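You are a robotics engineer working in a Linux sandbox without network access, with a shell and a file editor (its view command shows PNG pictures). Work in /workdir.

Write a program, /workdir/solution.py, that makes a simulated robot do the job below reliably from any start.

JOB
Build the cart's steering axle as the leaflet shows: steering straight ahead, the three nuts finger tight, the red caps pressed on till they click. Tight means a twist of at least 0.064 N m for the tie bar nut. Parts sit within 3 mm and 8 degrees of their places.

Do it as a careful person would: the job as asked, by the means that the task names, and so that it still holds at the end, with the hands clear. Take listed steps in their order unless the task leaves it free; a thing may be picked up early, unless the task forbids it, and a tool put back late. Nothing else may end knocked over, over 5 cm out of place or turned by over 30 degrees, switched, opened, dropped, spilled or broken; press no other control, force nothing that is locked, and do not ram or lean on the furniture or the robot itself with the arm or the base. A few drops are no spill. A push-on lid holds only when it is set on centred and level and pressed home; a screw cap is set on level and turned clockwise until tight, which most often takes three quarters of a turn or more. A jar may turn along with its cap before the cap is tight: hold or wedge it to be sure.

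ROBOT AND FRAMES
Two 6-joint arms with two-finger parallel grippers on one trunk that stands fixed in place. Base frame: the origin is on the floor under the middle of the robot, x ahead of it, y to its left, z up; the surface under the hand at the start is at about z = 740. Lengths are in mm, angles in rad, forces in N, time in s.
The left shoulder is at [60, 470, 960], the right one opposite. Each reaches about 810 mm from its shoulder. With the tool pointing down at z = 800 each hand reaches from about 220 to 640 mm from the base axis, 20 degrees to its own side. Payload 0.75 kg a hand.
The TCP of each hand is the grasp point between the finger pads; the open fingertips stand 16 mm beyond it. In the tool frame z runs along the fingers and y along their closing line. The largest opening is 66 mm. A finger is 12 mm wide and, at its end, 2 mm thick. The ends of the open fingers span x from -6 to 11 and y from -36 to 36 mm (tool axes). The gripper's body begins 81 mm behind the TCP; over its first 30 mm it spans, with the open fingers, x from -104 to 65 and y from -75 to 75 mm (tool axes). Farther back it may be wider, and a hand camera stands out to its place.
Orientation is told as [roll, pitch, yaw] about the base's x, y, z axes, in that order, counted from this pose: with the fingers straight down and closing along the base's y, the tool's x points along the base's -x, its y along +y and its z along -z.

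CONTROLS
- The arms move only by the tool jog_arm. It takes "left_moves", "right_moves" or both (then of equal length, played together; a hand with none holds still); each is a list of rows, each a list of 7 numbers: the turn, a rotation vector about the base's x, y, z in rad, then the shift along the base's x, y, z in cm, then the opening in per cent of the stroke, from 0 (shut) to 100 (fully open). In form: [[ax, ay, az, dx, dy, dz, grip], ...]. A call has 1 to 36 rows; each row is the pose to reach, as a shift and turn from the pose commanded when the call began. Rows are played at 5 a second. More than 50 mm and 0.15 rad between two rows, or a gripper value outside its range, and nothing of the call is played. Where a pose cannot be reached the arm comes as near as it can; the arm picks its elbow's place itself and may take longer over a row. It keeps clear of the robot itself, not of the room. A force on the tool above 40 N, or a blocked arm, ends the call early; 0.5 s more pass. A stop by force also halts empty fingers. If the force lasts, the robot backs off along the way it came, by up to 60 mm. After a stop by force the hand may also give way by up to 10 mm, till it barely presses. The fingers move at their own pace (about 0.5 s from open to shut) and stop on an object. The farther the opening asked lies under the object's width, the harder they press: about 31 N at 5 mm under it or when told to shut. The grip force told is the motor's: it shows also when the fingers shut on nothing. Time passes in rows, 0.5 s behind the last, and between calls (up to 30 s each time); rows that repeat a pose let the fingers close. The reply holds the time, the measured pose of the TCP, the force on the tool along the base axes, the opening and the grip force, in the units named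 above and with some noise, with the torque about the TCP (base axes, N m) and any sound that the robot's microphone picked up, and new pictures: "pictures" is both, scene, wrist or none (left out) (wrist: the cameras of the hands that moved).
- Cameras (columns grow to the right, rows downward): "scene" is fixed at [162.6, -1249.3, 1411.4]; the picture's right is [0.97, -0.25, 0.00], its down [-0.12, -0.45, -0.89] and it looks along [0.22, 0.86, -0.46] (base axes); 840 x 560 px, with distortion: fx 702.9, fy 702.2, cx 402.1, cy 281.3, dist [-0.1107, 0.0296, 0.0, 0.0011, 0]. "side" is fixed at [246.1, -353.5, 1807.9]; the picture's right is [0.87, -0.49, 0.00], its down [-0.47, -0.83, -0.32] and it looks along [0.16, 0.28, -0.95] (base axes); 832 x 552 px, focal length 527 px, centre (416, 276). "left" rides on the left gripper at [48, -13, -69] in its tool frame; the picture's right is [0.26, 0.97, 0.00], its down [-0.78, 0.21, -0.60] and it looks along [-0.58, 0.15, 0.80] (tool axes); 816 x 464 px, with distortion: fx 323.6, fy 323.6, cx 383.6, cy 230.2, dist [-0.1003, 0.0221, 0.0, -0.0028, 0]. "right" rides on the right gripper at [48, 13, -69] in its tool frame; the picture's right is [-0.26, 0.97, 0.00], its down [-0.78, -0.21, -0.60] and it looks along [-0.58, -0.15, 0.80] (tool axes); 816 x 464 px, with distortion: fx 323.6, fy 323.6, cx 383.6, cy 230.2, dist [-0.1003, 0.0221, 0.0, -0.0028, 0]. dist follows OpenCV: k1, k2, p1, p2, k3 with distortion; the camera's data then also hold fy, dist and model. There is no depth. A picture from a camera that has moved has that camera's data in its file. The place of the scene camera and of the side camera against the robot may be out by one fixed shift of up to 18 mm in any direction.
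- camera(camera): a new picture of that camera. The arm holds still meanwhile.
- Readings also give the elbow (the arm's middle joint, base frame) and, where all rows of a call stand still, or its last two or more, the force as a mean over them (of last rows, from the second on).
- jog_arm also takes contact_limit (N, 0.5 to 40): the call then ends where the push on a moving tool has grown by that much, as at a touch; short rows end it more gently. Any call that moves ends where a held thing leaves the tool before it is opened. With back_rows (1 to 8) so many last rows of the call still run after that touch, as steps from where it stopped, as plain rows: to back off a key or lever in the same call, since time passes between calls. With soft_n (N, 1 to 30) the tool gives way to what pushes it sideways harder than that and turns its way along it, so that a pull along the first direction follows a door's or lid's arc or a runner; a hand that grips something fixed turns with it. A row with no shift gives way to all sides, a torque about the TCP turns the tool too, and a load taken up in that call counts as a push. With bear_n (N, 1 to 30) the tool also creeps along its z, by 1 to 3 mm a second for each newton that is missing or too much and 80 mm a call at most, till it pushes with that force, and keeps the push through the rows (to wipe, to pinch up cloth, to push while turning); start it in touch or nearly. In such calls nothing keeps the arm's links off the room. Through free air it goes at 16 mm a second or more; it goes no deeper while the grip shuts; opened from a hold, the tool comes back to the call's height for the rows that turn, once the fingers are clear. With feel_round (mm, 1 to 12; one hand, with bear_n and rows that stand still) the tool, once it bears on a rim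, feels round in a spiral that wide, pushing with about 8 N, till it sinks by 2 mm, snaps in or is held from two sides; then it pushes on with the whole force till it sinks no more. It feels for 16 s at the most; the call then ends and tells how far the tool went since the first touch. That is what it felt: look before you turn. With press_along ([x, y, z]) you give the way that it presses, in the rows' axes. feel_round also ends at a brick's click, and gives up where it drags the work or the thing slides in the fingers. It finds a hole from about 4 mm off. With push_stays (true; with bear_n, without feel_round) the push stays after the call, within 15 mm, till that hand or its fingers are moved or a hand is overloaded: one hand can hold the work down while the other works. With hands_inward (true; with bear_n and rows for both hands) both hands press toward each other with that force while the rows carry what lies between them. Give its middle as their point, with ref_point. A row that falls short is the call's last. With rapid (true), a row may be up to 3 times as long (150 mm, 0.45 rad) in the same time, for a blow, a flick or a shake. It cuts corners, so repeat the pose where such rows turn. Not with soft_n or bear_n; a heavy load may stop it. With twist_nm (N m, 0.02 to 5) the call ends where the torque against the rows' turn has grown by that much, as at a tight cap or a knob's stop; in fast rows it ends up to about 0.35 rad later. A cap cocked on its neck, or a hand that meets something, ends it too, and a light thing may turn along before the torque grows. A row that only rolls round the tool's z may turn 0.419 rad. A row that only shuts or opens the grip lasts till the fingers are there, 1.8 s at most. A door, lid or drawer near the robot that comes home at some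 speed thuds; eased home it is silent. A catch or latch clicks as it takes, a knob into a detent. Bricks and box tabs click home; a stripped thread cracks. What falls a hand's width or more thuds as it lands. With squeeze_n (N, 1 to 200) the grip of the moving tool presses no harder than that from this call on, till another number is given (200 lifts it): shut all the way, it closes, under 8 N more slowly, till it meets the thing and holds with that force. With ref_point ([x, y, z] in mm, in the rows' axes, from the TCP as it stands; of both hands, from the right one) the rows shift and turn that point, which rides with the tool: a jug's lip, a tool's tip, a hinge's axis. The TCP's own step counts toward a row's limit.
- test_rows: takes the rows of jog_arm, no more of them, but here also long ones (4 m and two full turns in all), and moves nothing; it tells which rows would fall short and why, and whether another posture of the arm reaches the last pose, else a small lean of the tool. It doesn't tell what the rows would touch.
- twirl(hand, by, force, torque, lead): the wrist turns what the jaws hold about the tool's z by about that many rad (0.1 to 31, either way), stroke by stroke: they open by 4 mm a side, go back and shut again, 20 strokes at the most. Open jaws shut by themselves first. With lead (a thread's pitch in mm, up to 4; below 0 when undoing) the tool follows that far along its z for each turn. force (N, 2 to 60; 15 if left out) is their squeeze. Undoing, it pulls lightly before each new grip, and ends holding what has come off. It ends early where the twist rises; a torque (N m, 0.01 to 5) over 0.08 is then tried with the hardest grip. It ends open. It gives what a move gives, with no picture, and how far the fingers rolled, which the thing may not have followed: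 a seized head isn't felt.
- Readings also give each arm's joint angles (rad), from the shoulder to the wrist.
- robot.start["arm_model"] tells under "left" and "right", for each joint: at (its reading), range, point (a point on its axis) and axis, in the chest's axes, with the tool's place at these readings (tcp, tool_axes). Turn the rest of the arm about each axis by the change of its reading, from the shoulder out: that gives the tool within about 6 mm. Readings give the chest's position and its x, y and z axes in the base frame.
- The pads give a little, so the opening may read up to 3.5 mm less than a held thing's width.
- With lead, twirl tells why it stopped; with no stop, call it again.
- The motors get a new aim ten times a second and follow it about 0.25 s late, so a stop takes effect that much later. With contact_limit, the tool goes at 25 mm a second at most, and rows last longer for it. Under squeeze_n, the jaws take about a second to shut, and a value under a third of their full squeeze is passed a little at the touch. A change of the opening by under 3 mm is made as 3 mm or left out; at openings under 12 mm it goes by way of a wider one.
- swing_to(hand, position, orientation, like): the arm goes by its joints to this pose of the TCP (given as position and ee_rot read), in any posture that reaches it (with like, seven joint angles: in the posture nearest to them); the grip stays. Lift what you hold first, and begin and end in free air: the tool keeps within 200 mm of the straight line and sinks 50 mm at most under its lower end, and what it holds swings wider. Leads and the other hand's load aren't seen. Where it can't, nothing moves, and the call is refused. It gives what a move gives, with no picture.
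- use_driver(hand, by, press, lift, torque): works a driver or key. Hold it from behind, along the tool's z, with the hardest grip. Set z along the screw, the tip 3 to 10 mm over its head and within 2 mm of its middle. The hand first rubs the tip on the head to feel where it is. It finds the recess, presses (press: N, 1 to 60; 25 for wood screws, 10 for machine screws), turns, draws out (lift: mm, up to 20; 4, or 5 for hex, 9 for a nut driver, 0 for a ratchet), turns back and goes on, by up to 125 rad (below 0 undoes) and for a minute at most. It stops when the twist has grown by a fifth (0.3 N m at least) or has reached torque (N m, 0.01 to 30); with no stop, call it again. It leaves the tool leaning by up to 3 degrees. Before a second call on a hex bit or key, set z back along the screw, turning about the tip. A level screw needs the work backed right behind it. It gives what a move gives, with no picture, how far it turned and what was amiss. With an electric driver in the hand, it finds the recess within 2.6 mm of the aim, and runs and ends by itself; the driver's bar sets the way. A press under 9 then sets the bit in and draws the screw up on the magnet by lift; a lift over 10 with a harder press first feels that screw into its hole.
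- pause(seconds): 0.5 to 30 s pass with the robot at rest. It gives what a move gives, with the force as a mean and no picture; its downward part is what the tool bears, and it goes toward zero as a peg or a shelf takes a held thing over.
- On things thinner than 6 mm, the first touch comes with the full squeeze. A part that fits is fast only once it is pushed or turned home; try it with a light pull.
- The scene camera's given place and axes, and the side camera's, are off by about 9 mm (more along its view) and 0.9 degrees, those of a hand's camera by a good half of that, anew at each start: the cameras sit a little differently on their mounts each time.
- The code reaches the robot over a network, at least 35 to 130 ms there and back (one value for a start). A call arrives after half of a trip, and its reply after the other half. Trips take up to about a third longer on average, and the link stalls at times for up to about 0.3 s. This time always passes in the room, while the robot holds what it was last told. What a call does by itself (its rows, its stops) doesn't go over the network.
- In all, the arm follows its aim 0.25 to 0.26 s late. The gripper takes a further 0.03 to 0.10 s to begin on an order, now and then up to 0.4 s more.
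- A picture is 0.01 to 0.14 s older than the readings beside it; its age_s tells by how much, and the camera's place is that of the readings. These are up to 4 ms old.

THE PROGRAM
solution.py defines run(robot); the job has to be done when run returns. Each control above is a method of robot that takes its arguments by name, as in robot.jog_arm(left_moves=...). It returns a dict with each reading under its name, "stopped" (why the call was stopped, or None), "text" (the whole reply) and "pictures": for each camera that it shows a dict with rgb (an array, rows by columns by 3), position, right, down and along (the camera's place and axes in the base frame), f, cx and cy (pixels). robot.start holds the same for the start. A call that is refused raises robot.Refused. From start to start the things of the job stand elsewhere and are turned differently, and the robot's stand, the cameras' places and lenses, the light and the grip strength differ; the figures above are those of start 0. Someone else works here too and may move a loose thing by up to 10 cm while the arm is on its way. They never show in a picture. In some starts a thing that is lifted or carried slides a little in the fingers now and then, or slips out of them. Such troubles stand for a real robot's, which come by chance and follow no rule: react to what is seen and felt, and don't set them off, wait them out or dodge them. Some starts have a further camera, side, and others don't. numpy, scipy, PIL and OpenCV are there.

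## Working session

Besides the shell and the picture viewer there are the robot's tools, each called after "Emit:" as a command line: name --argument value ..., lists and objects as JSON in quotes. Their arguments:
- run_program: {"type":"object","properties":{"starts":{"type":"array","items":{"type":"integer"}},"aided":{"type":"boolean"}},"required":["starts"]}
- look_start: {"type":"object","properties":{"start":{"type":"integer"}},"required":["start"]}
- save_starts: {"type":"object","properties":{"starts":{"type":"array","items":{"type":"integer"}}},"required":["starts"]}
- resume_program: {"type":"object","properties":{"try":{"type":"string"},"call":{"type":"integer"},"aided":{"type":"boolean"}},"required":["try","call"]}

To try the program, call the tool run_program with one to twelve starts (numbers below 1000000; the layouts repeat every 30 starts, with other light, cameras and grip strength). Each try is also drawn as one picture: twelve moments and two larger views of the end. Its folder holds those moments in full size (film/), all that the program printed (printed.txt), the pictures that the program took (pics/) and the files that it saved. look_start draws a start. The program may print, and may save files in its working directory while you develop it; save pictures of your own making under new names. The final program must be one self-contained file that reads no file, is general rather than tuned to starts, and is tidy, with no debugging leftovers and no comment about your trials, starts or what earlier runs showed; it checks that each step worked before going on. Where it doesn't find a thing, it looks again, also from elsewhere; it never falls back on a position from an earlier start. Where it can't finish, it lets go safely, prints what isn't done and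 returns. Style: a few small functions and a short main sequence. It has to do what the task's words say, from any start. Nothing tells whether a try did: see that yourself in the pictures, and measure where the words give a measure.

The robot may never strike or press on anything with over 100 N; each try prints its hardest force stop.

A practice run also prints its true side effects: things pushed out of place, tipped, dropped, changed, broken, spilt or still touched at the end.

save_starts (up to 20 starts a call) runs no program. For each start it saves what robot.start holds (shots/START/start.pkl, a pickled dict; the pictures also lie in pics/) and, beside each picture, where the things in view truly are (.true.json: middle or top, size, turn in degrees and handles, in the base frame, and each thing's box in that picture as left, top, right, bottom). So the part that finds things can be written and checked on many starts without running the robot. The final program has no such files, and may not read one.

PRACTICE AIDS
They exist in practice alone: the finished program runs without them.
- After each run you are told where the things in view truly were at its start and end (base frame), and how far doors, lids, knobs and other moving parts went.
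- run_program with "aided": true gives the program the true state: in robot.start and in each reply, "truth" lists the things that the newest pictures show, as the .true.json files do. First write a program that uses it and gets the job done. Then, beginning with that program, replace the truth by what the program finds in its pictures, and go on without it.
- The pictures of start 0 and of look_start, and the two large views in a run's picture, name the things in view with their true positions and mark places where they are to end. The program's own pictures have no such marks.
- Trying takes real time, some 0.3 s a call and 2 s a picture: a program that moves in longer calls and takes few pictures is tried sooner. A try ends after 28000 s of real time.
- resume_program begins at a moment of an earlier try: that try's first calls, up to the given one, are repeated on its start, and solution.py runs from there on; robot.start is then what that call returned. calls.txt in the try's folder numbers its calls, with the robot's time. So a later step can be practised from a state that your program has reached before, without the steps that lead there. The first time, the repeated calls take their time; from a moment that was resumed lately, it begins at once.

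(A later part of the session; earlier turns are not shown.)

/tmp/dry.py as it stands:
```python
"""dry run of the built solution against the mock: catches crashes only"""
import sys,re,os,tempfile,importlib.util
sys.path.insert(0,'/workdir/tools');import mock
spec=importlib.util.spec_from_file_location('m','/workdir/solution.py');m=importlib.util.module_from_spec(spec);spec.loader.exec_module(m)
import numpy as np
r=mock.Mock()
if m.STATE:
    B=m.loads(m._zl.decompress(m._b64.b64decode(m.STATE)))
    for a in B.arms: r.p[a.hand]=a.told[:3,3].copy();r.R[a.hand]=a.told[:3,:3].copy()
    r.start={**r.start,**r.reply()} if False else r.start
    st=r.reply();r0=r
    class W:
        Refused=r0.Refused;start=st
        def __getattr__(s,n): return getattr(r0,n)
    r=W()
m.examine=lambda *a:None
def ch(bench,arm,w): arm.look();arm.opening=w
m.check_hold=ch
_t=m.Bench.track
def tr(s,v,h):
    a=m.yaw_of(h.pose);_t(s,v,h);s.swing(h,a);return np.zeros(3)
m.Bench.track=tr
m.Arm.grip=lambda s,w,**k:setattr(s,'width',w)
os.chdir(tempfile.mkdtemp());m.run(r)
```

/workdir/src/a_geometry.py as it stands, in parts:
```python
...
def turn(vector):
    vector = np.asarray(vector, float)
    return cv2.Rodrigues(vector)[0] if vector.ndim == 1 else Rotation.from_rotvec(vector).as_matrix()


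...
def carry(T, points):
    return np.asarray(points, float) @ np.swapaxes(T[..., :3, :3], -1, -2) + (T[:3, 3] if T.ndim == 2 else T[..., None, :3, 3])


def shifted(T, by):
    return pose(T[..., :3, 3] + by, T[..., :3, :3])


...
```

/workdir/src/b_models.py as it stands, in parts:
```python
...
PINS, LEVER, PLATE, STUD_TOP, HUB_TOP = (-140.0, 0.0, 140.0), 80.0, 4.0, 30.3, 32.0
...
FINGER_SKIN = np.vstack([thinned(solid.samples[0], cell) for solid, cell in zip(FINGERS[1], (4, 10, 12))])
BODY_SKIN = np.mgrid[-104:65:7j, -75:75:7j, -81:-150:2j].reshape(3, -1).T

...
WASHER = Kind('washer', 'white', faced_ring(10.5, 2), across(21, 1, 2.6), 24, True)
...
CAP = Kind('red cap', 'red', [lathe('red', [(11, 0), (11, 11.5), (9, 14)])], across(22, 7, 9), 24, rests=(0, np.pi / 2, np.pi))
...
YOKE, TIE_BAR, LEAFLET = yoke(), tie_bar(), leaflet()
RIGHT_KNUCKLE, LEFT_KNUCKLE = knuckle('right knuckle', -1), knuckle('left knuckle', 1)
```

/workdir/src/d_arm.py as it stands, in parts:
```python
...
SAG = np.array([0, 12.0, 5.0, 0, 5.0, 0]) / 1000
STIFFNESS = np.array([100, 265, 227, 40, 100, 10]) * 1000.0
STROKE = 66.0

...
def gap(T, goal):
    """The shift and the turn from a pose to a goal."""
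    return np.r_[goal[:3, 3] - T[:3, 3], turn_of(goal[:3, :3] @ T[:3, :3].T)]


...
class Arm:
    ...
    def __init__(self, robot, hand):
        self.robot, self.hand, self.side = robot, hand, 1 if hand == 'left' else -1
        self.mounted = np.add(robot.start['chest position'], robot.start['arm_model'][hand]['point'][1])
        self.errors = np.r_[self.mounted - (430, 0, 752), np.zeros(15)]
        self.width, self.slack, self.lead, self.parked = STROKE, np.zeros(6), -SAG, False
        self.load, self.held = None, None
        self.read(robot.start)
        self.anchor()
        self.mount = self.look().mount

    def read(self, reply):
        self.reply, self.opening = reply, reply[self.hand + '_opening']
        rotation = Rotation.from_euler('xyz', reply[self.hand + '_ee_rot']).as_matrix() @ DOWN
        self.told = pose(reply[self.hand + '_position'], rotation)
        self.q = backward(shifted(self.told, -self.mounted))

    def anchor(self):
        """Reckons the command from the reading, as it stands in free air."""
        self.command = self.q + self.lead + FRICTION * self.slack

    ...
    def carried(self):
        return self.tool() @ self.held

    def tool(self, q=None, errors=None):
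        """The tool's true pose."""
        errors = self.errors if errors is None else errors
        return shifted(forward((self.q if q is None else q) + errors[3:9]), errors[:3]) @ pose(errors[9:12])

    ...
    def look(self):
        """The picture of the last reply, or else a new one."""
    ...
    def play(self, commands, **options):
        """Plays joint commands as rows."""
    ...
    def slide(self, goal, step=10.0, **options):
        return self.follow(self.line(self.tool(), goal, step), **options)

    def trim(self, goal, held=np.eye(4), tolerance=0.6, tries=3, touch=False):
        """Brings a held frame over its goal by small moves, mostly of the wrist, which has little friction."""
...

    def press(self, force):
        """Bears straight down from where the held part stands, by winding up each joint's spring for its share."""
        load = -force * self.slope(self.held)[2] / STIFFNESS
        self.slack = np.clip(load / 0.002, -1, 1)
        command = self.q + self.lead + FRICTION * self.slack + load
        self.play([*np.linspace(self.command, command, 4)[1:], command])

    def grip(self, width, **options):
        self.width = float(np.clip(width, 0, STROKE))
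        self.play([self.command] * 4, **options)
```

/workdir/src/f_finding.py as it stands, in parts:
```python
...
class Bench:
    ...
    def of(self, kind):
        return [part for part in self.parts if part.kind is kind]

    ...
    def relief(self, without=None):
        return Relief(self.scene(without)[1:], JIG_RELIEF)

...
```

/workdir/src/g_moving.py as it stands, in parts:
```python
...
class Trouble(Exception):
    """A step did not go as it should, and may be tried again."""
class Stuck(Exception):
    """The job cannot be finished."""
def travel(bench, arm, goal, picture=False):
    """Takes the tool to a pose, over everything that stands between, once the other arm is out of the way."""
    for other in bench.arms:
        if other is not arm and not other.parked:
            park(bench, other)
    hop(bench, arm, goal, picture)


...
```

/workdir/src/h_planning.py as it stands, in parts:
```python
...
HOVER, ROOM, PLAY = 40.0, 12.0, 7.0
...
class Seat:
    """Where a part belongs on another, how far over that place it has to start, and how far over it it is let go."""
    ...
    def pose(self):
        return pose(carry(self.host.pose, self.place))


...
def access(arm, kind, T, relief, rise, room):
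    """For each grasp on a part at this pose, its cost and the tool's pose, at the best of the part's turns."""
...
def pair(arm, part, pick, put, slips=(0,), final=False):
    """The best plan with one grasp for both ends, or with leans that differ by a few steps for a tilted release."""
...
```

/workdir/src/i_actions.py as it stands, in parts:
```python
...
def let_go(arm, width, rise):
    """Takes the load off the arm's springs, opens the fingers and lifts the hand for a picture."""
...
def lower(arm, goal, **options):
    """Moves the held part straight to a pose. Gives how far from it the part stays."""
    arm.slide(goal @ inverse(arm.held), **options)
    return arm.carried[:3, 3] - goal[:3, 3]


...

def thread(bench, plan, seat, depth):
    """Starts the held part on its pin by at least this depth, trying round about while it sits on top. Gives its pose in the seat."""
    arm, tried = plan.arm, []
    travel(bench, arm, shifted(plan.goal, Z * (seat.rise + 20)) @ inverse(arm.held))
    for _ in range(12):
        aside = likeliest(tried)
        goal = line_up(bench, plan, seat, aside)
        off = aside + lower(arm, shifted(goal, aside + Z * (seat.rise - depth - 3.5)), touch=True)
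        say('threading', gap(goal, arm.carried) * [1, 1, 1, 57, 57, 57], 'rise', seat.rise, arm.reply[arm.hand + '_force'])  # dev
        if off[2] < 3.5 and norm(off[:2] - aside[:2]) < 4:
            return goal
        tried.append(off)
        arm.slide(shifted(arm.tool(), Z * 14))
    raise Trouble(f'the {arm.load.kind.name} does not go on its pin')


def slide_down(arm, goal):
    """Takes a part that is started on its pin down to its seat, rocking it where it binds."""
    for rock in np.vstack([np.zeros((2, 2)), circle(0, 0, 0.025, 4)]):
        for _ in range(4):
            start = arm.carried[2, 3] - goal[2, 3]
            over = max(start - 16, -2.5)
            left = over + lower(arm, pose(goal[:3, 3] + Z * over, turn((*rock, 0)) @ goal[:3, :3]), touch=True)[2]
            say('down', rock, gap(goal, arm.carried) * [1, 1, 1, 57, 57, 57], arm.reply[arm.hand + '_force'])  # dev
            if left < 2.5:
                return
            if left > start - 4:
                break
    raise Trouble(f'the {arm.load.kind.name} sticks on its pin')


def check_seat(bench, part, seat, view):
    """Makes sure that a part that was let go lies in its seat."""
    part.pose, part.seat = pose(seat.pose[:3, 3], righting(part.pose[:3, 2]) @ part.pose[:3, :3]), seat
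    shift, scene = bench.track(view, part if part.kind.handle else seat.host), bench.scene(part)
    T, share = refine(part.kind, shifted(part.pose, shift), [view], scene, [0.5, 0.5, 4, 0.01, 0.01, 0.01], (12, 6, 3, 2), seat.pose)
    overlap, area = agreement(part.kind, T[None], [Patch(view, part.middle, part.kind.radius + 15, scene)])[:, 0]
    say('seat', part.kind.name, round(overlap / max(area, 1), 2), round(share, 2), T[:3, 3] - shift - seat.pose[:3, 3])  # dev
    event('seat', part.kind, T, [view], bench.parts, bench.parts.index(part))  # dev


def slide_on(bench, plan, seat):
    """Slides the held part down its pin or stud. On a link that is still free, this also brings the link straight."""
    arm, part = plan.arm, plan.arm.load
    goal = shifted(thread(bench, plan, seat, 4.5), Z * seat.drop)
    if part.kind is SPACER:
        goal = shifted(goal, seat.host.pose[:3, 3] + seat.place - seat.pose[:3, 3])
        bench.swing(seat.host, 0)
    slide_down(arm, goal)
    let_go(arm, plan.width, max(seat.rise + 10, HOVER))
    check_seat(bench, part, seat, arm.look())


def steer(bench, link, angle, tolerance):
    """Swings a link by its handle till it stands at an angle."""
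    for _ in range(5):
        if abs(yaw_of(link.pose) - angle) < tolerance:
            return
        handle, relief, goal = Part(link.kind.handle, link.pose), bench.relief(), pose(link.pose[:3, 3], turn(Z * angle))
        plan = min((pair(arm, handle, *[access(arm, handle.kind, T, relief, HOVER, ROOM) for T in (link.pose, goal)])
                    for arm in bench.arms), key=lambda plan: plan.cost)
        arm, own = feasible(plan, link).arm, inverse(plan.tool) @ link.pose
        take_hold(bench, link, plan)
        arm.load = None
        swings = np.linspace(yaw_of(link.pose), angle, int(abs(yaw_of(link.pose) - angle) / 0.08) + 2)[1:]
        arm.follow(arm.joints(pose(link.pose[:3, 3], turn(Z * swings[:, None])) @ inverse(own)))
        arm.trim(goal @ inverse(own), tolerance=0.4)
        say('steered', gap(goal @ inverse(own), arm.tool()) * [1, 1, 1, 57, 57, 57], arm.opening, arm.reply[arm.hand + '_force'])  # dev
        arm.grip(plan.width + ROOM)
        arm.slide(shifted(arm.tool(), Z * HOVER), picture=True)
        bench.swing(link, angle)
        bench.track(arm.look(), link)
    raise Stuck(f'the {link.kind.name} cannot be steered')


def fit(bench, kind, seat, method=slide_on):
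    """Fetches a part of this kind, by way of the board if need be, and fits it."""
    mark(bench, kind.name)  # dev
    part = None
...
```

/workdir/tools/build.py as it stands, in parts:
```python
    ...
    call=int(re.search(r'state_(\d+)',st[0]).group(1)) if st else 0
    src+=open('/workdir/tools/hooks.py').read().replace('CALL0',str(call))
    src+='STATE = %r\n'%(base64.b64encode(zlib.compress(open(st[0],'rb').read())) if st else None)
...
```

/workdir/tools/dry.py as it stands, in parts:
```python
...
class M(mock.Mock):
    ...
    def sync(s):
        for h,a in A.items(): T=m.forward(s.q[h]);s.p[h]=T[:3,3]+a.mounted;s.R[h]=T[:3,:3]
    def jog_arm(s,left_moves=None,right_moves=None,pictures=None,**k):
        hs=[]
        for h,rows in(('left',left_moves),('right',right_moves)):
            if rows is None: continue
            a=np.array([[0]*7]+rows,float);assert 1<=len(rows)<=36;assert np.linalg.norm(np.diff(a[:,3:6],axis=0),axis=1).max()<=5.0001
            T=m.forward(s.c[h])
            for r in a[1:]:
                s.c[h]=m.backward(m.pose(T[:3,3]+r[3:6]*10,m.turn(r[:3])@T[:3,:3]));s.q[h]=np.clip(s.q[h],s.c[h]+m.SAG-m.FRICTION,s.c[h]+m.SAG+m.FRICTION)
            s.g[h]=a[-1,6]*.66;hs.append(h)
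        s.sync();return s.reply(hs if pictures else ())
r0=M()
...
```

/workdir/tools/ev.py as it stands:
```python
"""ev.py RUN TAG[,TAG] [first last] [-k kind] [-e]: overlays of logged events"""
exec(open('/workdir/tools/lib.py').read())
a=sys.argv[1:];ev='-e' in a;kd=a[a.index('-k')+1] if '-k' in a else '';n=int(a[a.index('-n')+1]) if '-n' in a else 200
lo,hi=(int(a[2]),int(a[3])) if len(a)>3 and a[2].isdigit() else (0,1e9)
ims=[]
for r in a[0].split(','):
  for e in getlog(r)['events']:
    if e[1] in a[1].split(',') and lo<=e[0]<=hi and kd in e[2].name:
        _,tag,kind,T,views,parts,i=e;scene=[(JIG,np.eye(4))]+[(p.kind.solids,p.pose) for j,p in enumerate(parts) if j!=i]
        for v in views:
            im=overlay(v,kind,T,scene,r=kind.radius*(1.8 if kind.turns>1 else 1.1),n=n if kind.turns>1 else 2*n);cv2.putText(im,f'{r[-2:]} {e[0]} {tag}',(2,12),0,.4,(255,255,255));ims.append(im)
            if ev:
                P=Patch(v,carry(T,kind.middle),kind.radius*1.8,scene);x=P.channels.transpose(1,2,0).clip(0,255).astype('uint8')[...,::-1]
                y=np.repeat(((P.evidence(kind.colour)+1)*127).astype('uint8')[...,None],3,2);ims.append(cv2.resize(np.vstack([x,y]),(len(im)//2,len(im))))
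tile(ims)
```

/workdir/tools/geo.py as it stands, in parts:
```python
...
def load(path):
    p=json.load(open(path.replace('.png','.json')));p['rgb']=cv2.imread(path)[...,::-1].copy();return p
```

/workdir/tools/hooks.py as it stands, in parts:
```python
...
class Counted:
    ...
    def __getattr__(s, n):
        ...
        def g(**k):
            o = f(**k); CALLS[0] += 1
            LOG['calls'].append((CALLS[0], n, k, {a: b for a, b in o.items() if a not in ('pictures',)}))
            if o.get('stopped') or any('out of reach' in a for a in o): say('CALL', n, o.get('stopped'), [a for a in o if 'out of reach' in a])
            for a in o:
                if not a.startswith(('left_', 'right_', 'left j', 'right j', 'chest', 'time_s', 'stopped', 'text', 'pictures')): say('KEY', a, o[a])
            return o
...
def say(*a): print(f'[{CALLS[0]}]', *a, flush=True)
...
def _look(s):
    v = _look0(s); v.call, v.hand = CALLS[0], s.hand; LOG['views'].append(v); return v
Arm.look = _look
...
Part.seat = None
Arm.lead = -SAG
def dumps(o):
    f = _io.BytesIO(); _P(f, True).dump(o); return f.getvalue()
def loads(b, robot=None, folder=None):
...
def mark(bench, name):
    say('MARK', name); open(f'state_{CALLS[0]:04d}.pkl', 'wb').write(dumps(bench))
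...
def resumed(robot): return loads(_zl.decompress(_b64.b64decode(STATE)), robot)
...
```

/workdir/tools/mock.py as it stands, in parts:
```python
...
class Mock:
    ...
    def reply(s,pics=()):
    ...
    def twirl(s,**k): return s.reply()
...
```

View /workdir/runs/014_start0/film.png

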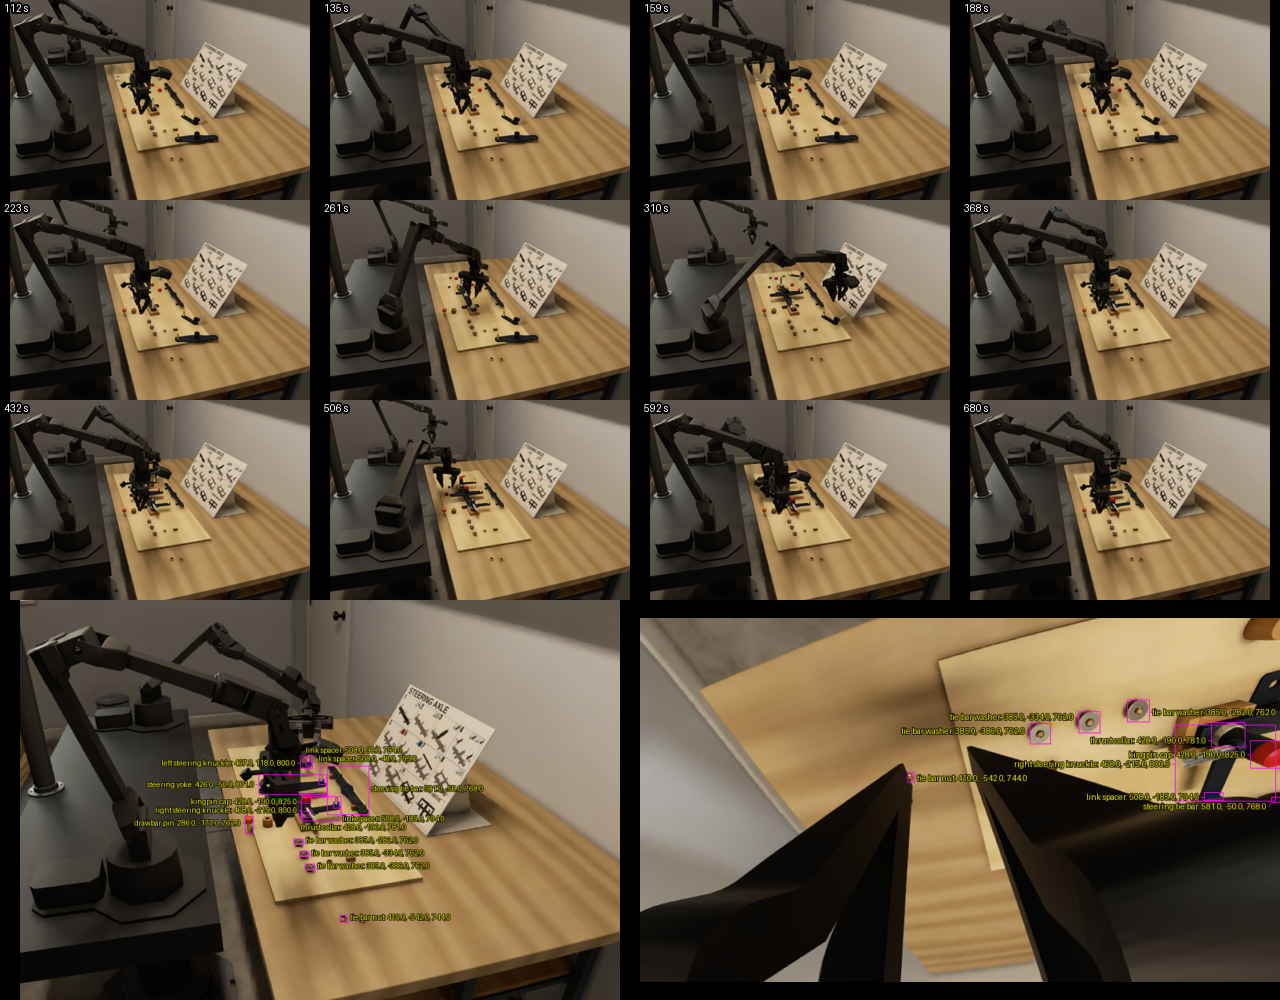

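```bash
cd /workdir
python3 - <<'E'
import re
p='/workdir/src/d_arm.py';s=open(p).read()
s=s.replace("STIFFNESS = np.array([100, 265, 227, 40, 100, 10]) * 1000.0\n","")
a=s.index("    def press(self, force):");b=s.index("    def grip(self")
s=s[:a]+'''    def bear(self, force):
        """Bears straight down on what the hand touches."""
        self.play([self.command] * 12, bear_n=force, press_along=[0, 0, -1])
        self.anchor()

'''+s[b:]
s=s.replace("        self.load, self.held = None, None\n","        self.load, self.held, self.clicked = None, None, False\n")
s=s.replace("        self.reply, self.opening = reply, reply[self.hand + '_opening']\n","        self.reply, self.opening = reply, reply[self.hand + '_opening']\n        self.clicked |= any(sound in str(reply.get('heard')) for sound in ('snap', 'click'))\n")
open(p,'w').write(s)

p='/workdir/src/i_actions.py';s=open(p).read()
a=s.index("def slide_down(");b=s.index("def check_seat(")
s=s[:a]+'''def slide_down(arm, goal):
    """Takes a part that is started on its pin down to its seat, pushing harder and rocking it where it binds."""
    stalls = 0
    while stalls < 6:
        start = arm.carried[2, 3] - goal[2, 3]
        if start < 2.5:
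            return
        over, rock = max(start - 16, -2.5 - 2 * min(stalls, 3)), turn(Z * 1.9 * stalls) @ X * 0.025 * (stalls > 1)
        left = over + lower(arm, pose(goal[:3, 3] + Z * over, turn(rock) @ goal[:3, :3]), touch=True)[2]
        say('down', stalls, gap(goal, arm.carried) * [1, 1, 1, 57, 57, 57], arm.reply[arm.hand + '_force'])  # dev
        stalls += left > start - 4
    raise Trouble(f'the {arm.load.kind.name} sticks on its pin')


'''+s[b:]
a=s.index("def slide_on(");b=s.index("def steer(")
s=s[:a]+'''def slide_on(bench, plan, seat):
    """Slides the held part down its pin or stud."""
    arm, part = plan.arm, plan.arm.load
    slide_down(arm, shifted(thread(bench, plan, seat), Z * seat.drop))
    let_go(arm, plan.width, max(seat.rise + 10, HOVER))
    check_seat(bench, part, seat, arm.look())


def press_on(bench, plan, seat):
    """Sets a cap on its pin and presses it with the shut fingertips, ever harder, till it clicks."""
    arm, cap = plan.arm, plan.arm.load
    arm.clicked = False
    slide_on(bench, plan, seat)
    press_home(bench, arm, cap)


def press_home(bench, arm, cap):
    tips = carry(pose(rotation=arm.tool()[:3, :3]), FINGERTIPS)
    touching = pose(carry(cap.pose, Z * CAP.height) - np.average(tips, 0, np.exp(-2 * tips[:, 2])), arm.tool()[:3, :3])
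    for forces in ((14, 22), (22, 29), (29, 30), (30, 30)):
        if arm.clicked:
            return
        arm.width = 0
        arm.slide(shifted(touching, Z * 12))
        arm.slide(shifted(touching, Z * 5))
        arm.trim(shifted(touching, Z * 4), tolerance=1.5)
        for force in forces:
            if not arm.clicked:
                arm.bear(force)
                say('bear', force, gap(touching, arm.tool()) * [1, 1, 1, 57, 57, 57], arm.reply[arm.hand + '_force'], arm.clicked)  # dev
        arm.slide(shifted(touching, Z * 25))
        say('lifted', gap(touching, arm.tool()) * [1, 1, 1, 57, 57, 57], arm.lead * 1000)  # dev
    if not arm.clicked:
        raise Stuck('a red cap does not click')


'''+s[b:]
s=s.replace('''def thread(bench, plan, seat, depth):
    """Starts the held part on its pin by at least this depth, trying''','''def thread(bench, plan, seat):
    """Starts the held part on its pin, trying''').replace("seat.rise - depth - 3.5","seat.rise - 8").replace("off[2] < 3.5 and","off[2] < 3.8 and")
open(p,'w').write(s)

p='/workdir/src/b_models.py';s=open(p).read()
s=s.replace("BODY_SKIN = ","FINGERTIPS = np.array([(-1.6, 0, 15.8), (8.4, 0, 15.8)])\nBODY_SKIN = ")
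open(p,'w').write(s)

p='/workdir/tools/hooks.py';s=open(p).read()
s=s.replace("'stopped', 'text', 'pictures'))","'stopped', 'text', 'pictures', 'stops so far', 'right joints allow', 'left joints allow'))")
s=s.replace("LOG['views'].append(v); return v","LOG['views'].append(dumps(v)); return v")
s=s.replace("Arm.lead = -SAG\n","Arm.lead = -SAG\nArm.clicked = False\n")
open(p,'w').write(s)
E
cat > tools/x2.py <<'E'
def run(robot):
    bench = resumed(robot)
    links = [bench.of(k)[0] for k in (RIGHT_KNUCKLE, YOKE, LEFT_KNUCKLE)]
    cap = [c for c in bench.of(CAP) if abs(c.pose[1, 3]) < 5][0]
    arm = bench.arms[0]
    own = access(arm, CAP, cap.pose, bench.relief(cap), 40, 7)
    plan = pair(arm, cap, own, own)
    travel(bench, arm, shifted(plan.tool, Z * 40))
    press_home(bench, arm, cap)
    mark(bench, 'steer')
    for link in links:
        steer(bench, link, 0, 0.012)
    fit(bench, TIE_BAR, Seat(links[1], (LEVER, 0, PLATE + 10), STUD_TOP - PLATE - 10))
    for link in links:
        fit(bench, WASHER, Seat(link, (LEVER, 0, 18), STUD_TOP - 18, 4))
    mark(bench, 'end')
E
ls runs/014_start0/state_*; python3 tools/build.py 900 tools/x2.py runs/014_start0/state_0360.pkl && time python3 tools/dry.py 2>&1 | tail -60
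```

```text
runs/014_start0/state_0034.pkl
runs/014_start0/state_0054.pkl
runs/014_start0/state_0076.pkl
runs/014_start0/state_0117.pkl
runs/014_start0/state_0143.pkl
runs/014_start0/state_0165.pkl
runs/014_start0/state_0189.pkl
runs/014_start0/state_0214.pkl
runs/014_start0/state_0241.pkl
runs/014_start0/state_0280.pkl
runs/014_start0/state_0296.pkl
runs/014_start0/state_0344.pkl
runs/014_start0/state_0360.pkl
resume at 360
[365] bear 14 [ 0.  0.  5. -0.  0.  0.] [0.7, -0.2, -0.4] False
[366] bear 22 [ 0.  0.  5. -0.  0.  0.] [0.7, -0.2, -0.4] False
[367] lifted [-0.  0. 25.  0.  0.  0.] [  0.   -12.    -5.    -0.01  -5.     0.03]
[370] bear 22 [ 0. -0.  5. -0.  0. -0.] [0.7, -0.2, -0.4] False
[371] bear 29 [ 0. -0.  5. -0.  0. -0.] [0.7, -0.2, -0.4] False
[372] lifted [-0.  0. 25.  0.  0.  0.] [  0.   -12.    -5.    -0.01  -5.     0.06]
[375] bear 29 [ 0. -0.  5.  0. -0. -0.] [0.7, -0.2, -0.4] False
[376] bear 30 [ 0. -0.  5.  0. -0. -0.] [0.7, -0.2, -0.4] False
[377] lifted [-0.  0. 25.  0.  0.  0.] [  0.   -12.    -5.    -0.02  -5.     0.1 ]
[380] bear 30 [ 0. -0.  5. -0. -0. -0.] [0.7, -0.2, -0.4] False
[381] bear 30 [ 0. -0.  5. -0. -0. -0.] [0.7, -0.2, -0.4] False
[382] lifted [-0.  0. 25.  0.  0.  0.] [  0.   -12.    -5.    -0.03  -5.     0.13]
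Traceback (most recent call last):
  File "/workdir/solution.py", line 1580, in run
    try: _inner_run(Counted(robot))
         ~~~~~~~~~~^^^^^^^^^^^^^^^^
  File "/workdir/solution.py", line 1496, in run
    press_home(bench, arm, cap)
    ~~~~~~~~~~^^^^^^^^^^^^^^^^^
  File "/workdir/solution.py", line 1441, in press_home
    raise Stuck('a red cap does not click')
m.Stuck: a red cap does not click
real s 0 cpu s 2
real	0m1.775s
user	0m1.993s
sys	0m0.123s
```

```bash
cd /workdir && python3 tools/ev.py 014 seat -n 200
```

```text
(no output)
```

View /workdir/v/a.png

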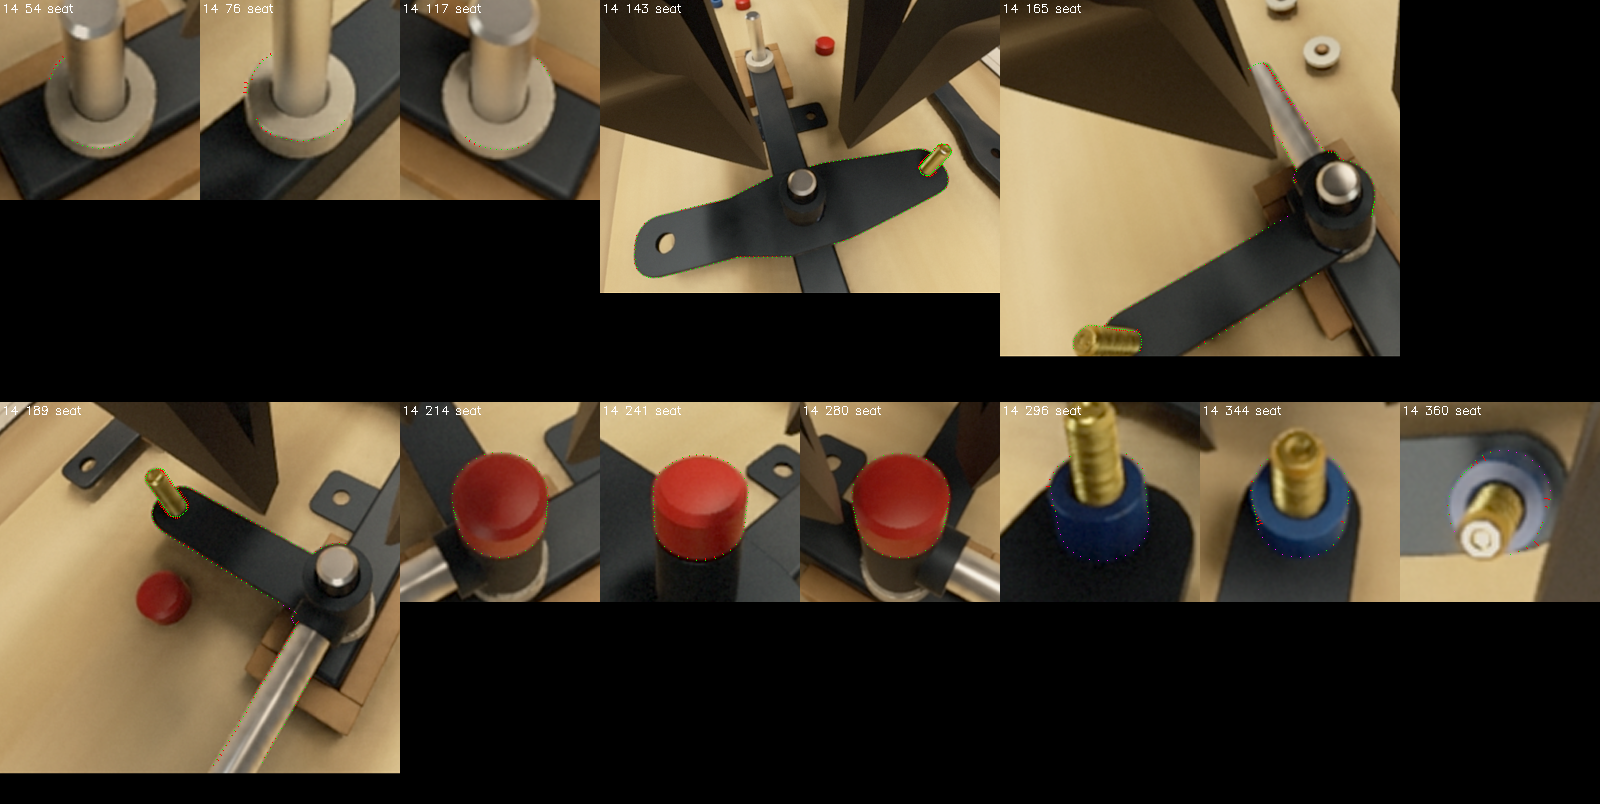

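```bash
cd /workdir && python3 - <<'E'
p='tools/dry.py';s=open(p).read()
s=s.replace("s.sync();return s.reply(hs if pictures else ())","s.sync();return {**s.reply(hs if pictures else ()),**({'heard':'snap'} if 'bear_n' in k else {})}\n    def twirl(s,**k): return s.reply(())")
open(p,'w').write(s)
E
time python3 tools/dry.py 2>&1 | tail -60
```

```text
[365] KEY heard snap
[365] bear 14 [ 0.  0.  5. -0.  0.  0.] [0.7, -0.2, -0.4] True
[366] lifted [-0.  0. 25.  0.  0.  0.] [ -0.   -12.    -5.    -0.01  -5.     0.03]
[366] MARK steer
[370] at grasp [ 0. -0. -0. -0. -0. -0.]
[371] gripped [ 0. -0. -0. -0. -0. -0.] 0.0 of 22.0
[372] steered [ 0. -0. -0. -0. -0.  0.] 0.0 [0.7, -0.2, -0.4]
[374] track right knuckle 0.04 [-0.16  0.03  0.11] 71.0
[378] at grasp [ 0. -0. -0. -0. -0.  0.]
[379] gripped [ 0. -0. -0. -0. -0.  0.] 0.0 of 32.0
[380] steered [ 0. -0. -0. -0. -0.  0.] 0.0 [0.7, -0.2, -0.4]
[382] track yoke 0.03 [ 0.07  0.2  -0.09] 73.9
[382] MARK tie bar
[384] plan right 5.2 True [80.  -0.  46.7] tilt 27
[387] at grasp [-0. -0. -0. -0.  0.  0.]
[388] gripped [-0. -0. -0. -0.  0.  0.] 0.0 of 34.0
[391] track yoke 0.03 [-0.09  0.03  0.01] 75.7
[392] lined up [0. 0.] [-0.  -0.  19.8 -0.   0.   0. ]
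[393] threading [-0.   0.   8.3 -0.   0.   0. ] rise 16.3 [0.7, -0.2, -0.4]
[394] down 0 [-0.   0.  -2.5 -0.   0.   0. ] [0.7, -0.2, -0.4]
[397] track yoke 0.07 [-0.09 -0.24 -0.07] 45.3
[397] seat tie bar -0.65 0.07 [0.07 0.   1.88]
[397] MARK washer
[399] plan right 0.0 True [  80.  -140.    54.7] tilt 0
[402] at grasp [-0. -0. -0. -0.  0. -0.]
[403] gripped [-0. -0. -0. -0.  0. -0.] 0.0 of 21.0
[406] track right knuckle 0.02 [-0.36 -0.03 -0.  ] -78.2
[407] lined up [0. 0.] [ 0.  -0.  15.8 -0.  -0.   0. ]
[408] threading [ 0.  -0.   4.3 -0.  -0.   0. ] rise 12.3 [0.7, -0.2, -0.4]
[411] track right knuckle 0.03 [ 0.08  0.   -0.01] -76.1
[411] seat washer -0.92 0.08 [-0.01  0.01 -0.3 ]
[411] MARK washer
[413] plan right 0.7 True [80.  -0.  54.7] tilt 15
[416] at grasp [-0. -0. -0. -0.  0.  0.]
[417] gripped [-0. -0. -0. -0.  0.  0.] 0.0 of 21.0
[420] track yoke 0.03 [-0.28  0.12  0.1 ] -71.5
[421] lined up [0. 0.] [ 0.03 -0.03 15.8  -0.   -0.   -0.02]
[422] threading [ 0.05 -0.06  4.3  -0.02 -0.02  0.03] rise 12.3 [0.7, -0.2, -0.4]
[425] track yoke 0.02 [-0.24  0.19  0.07] -77.0
[425] seat washer -0.93 0.0 [0. 0. 0.]
[425] MARK washer
[427] plan right 5.4 True [ 80.  140.   54.7] tilt 45
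[430] at grasp [ 0. -0.  0. -0. -0. -0.]
[431] gripped [ 0. -0.  0. -0. -0. -0.] 0.0 of 21.0
[434] track left knuckle 0.04 [0.31 0.16 0.14] -74.5
[435] lined up [0. 0.] [-0.   0.  15.8  0.   0.  -0. ]
[436] threading [-0.  -0.   4.3  0.   0.   0. ] rise 12.3 [0.7, -0.2, -0.4]
[439] track left knuckle 0.04 [0.09 0.06 0.07] -75.6
[439] seat washer -0.94 0.0 [0. 0. 0.]
[439] MARK end
real s 5 cpu s 10
real	0m6.929s
user	0m10.151s
sys	0m0.324s
```

Emit:
resume_program --try "014_start0" --call 360

```text
start 0: the program ran to its end; ended at 827 s after 76 calls; force stops 1, the hardest at 41 N; side effects: none; picture: runs/015_start0/film.png
truly, at the start (base frame, mm): left steering knuckle middle [553.0, 240.0, 768.0], turned 54.0 degrees; right steering knuckle middle [601.0, -301.0, 768.0], turned 23.0 degrees; steering yoke middle [551.0, -456.0, 768.0], turned 80.0 degrees; steering tie bar middle [581.0, -50.0, 768.0], turned -90.0 degrees; thrust collar middle [397.0, 170.0, 756.0], turned 20.0 degrees; link spacer middle [361.0, 127.0, 757.0], turned -2.0 degrees; tie bar washer middle [385.0, -282.0, 762.0], turned -90.0 degrees; thrust collar middle [304.0, 253.0, 756.0], turned 137.0 degrees; link spacer middle [392.0, 262.0, 757.0], turned 93.0 degrees; tie bar washer middle [385.0, -334.0, 762.0], turned -90.0 degrees; thrust collar middle [315.0, 322.0, 756.0], turned -114.0 degrees; link spacer middle [433.0, 384.0, 748.0], turned 178.0 degrees; tie bar washer middle [385.0, -386.0, 762.0], turned -90.0 degrees; drawbar pin middle [286.0, -177.0, 762.0], turned -132.0 degrees; tie bar nut middle [410.0, -542.0, 744.0], turned 70.0 degrees; kingpin cap middle [527.0, 36.0, 759.0], turned -104.0 degrees
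truly, at the end (base frame, mm): left steering knuckle middle [467.0, 118.0, 800.0], turned -91.0 degrees; right steering knuckle middle [465.0, -219.0, 800.0], turned -93.0 degrees; steering yoke middle [426.0, -50.0, 801.0], turned -85.0 degrees; steering tie bar middle [561.0, -50.0, 754.0], turned -119.0 degrees; thrust collar middle [428.0, 90.0, 781.0], turned 20.0 degrees; link spacer middle [508.0, -43.0, 795.0], turned -17.0 degrees; tie bar washer middle [385.0, -282.0, 762.0], turned -90.0 degrees; thrust collar middle [428.0, -50.0, 781.0], turned 179.0 degrees; link spacer middle [508.0, -194.0, 794.0], turned 20.0 degrees; tie bar washer middle [385.0, -334.0, 762.0], turned -90.0 degrees; thrust collar middle [428.0, -190.0, 781.0], turned -172.0 degrees; link spacer middle [508.0, 90.0, 794.0], turned 165.0 degrees; tie bar washer middle [385.0, -386.0, 762.0], turned -90.0 degrees; drawbar pin middle [286.0, -177.0, 762.0], turned -132.0 degrees; tie bar nut middle [410.0, -542.0, 744.0], turned 70.0 degrees; kingpin cap middle [428.0, -190.0, 825.0], turned -144.0 degrees
5] MARK tie bar
[387] examine tie bar 0.62 [151.87 -24.46  16.01] moved [ -0.84 -24.87   0.28] tilt 0
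[387] plan right 2.9 True [80.   -0.81 46.7 ] tilt 24
[391] at grasp [-0.09  0.35 -4.75  0.03  0.46 -0.23]
[394] gripped [-0.48 -0.09 -1.64  0.3   0.73  0.16] 21.4 of 34.0
Trying again: the tie bar is not between the fingers.
[399] set down [-6.82 -6.97  0.18  0.29  0.24 -0.06]
[402] examine tie bar 0.58 [150.06 -47.51  15.95] moved [  3.58 -40.98  -0.25] tilt 0
[404] examine tie bar 0.5 [149.29 -31.93  15.87] moved [-0.77 15.58 -0.09] tilt 0
[404] plan right 2.7 True [80.   -0.81 46.7 ] tilt 19
[408] at grasp [ 0.98  1.37  0.02  0.04 -0.03 -0.14]
[409] gripped [ 1.26  1.77 -0.18  0.15 -0.14  0.01] 21.6 of 34.0
Trying again: the tie bar is not between the fingers.
[411] CALL jog_arm stopped in row 6 (right hand): the held thing left the tool; the commanded pose is now the measured one []
[416] examine tie bar 0.57 [165.48 -58.65  15.94] moved [ -3.88 -60.34   0.02] tilt 0
[416] plan right 2.9 True [80.   -0.81 46.7 ] tilt 17
[421] at grasp [-6.1  -4.9  -0.52 -0.28  0.39 -0.06]
[423] gripped [ 0.61 -0.59 -0.8   0.8  -1.44 -0.6 ] 21.6 of 34.0
Trying again: the tie bar is not between the fingers.
[427] CALL jog_arm stopped in row 7 (right hand): the held thing left the tool; the commanded pose is now the measured one []
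[428] set down [-87.72 -82.59  -6.48  -1.86  -0.82  -1.85]
[431] examine tie bar 0.34 [138.59 -62.48  15.99] moved [32.26 -7.37 -3.04] tilt 0
Trying again: the tie bar is not where it was seen.
Trying again: no hand can take the tie bar.
Trying again: no hand can take the tie bar.
Trying again: no hand can take the tie bar.
Trying again: no hand can take the tie bar.
Trying again: no hand can take the tie bar.
Trying again: no hand can take the tie bar.
Trying again: no hand can take the tie bar.
Trying again: no hand can take the tie bar.
Trying again: no hand can take the tie bar.
Trying again: no hand can take the tie bar.
Traceback (most recent call last):
  File "solution.py", line 1580, in run
    try: _inner_run(Counted(robot))
         ~~~~~~~~~~^^^^^^^^^^^^^^^^
  File "solution.py", line 1500, in run
    fit(bench, TIE_BAR, Seat(links[1], (LEVER, 0, PLATE + 10), STUD_TOP - PLATE - 10))
    ~~~^^^^^^^^^^^^^^^^^^^^^^^^^^^^^^^^^^^^^^^^^^^^^^^^^^^^^^^^^^^^^^^^^^^^^^^^^^^^^^^
  File "solution.py", line 1486, in fit
    raise Stuck(f'the {kind.name} could not be fitted')
<run_path>.Stuck: the tie bar could not be fitted
real s 175 cpu s 12
```

```bash
cd /workdir && head -40 runs/015_start0/printed.txt | cut -c1-220; python3 tools/ev.py 015 examine,track 360 405 -n 200
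```

```text
[365] KEY heard snap
[365] bear 14 [ 2.35  0.54  1.03  0.93 -0.78  0.35] [-2.0, -2.7, 15.6] True
[366] lifted [-1.17 -2.41 12.48 -0.62  0.45 -0.12] [ -4.77 -42.76 -53.72   4.84  27.07  -2.  ]
[366] MARK steer
[370] at grasp [ 0.37 -0.    0.21 -0.13  0.07 -0.04]
[371] gripped [ 0.06 -0.11 -0.5  -0.07  0.14  0.07] 21.4 of 22.0
[372] steered [ 0.17 -0.07 -0.5  -0.07  0.24  0.34] 21.4 [5.0, 3.5, -0.4]
[374] track right knuckle 0.41 [ 0.02  0.48 -0.24] -0.3
[378] at grasp [ 0.88  0.29  0.15  0.33 -0.15  0.07]
[379] gripped [ 0.78  0.09 -0.15  0.33 -0.15  0.07] 32.8 of 32.0
[383] steered [ 0.71  0.79  0.03  0.28 -0.07 -0.26] 32.8 [1.5, 1.5, 0.6]
[385] track yoke 0.61 [-0.29 -0.32  0.05] -0.6
[385] MARK tie bar
[387] examine tie bar 0.62 [151.87 -24.46  16.01] moved [ -0.84 -24.87   0.28] tilt 0
[387] plan right 2.9 True [80.   -0.81 46.7 ] tilt 24
[391] at grasp [-0.09  0.35 -4.75  0.03  0.46 -0.23]
[394] gripped [-0.48 -0.09 -1.64  0.3   0.73  0.16] 21.4 of 34.0
Trying again: the tie bar is not between the fingers.
[399] set down [-6.82 -6.97  0.18  0.29  0.24 -0.06]
[402] examine tie bar 0.58 [150.06 -47.51  15.95] moved [  3.58 -40.98  -0.25] tilt 0
[404] examine tie bar 0.5 [149.29 -31.93  15.87] moved [-0.77 15.58 -0.09] tilt 0
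[404] plan right 2.7 True [80.   -0.81 46.7 ] tilt 19
[408] at grasp [ 0.98  1.37  0.02  0.04 -0.03 -0.14]
[409] gripped [ 1.26  1.77 -0.18  0.15 -0.14  0.01] 21.6 of 34.0
Trying again: the tie bar is not between the fingers.
[411] CALL jog_arm stopped in row 6 (right hand): the held thing left the tool; the commanded pose is now the measured one []
[416] examine tie bar 0.57 [165.48 -58.65  15.94] moved [ -3.88 -60.34   0.02] tilt 0
[416] plan right 2.9 True [80.   -0.81 46.7 ] tilt 17
[421] at grasp [-6.1  -4.9  -0.52 -0.28  0.39 -0.06]
[423] gripped [ 0.61 -0.59 -0.8   0.8  -1.44 -0.6 ] 21.6 of 34.0
Trying again: the tie bar is not between the fingers.
[427] CALL jog_arm stopped in row 7 (right hand): the held thing left the tool; the commanded pose is now the measured one []
[428] set down [-87.72 -82.59  -6.48  -1.86  -0.82  -1.85]
[431] examine tie bar 0.34 [138.59 -62.48  15.99] moved [32.26 -7.37 -3.04] tilt 0
Trying again: the tie bar is not where it was seen.
Trying again: no hand can take the tie bar.
Trying again: no hand can take the tie bar.
Trying again: no hand can take the tie bar.
Trying again: no hand can take the tie bar.
Trying again: no hand can take the tie bar.
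```

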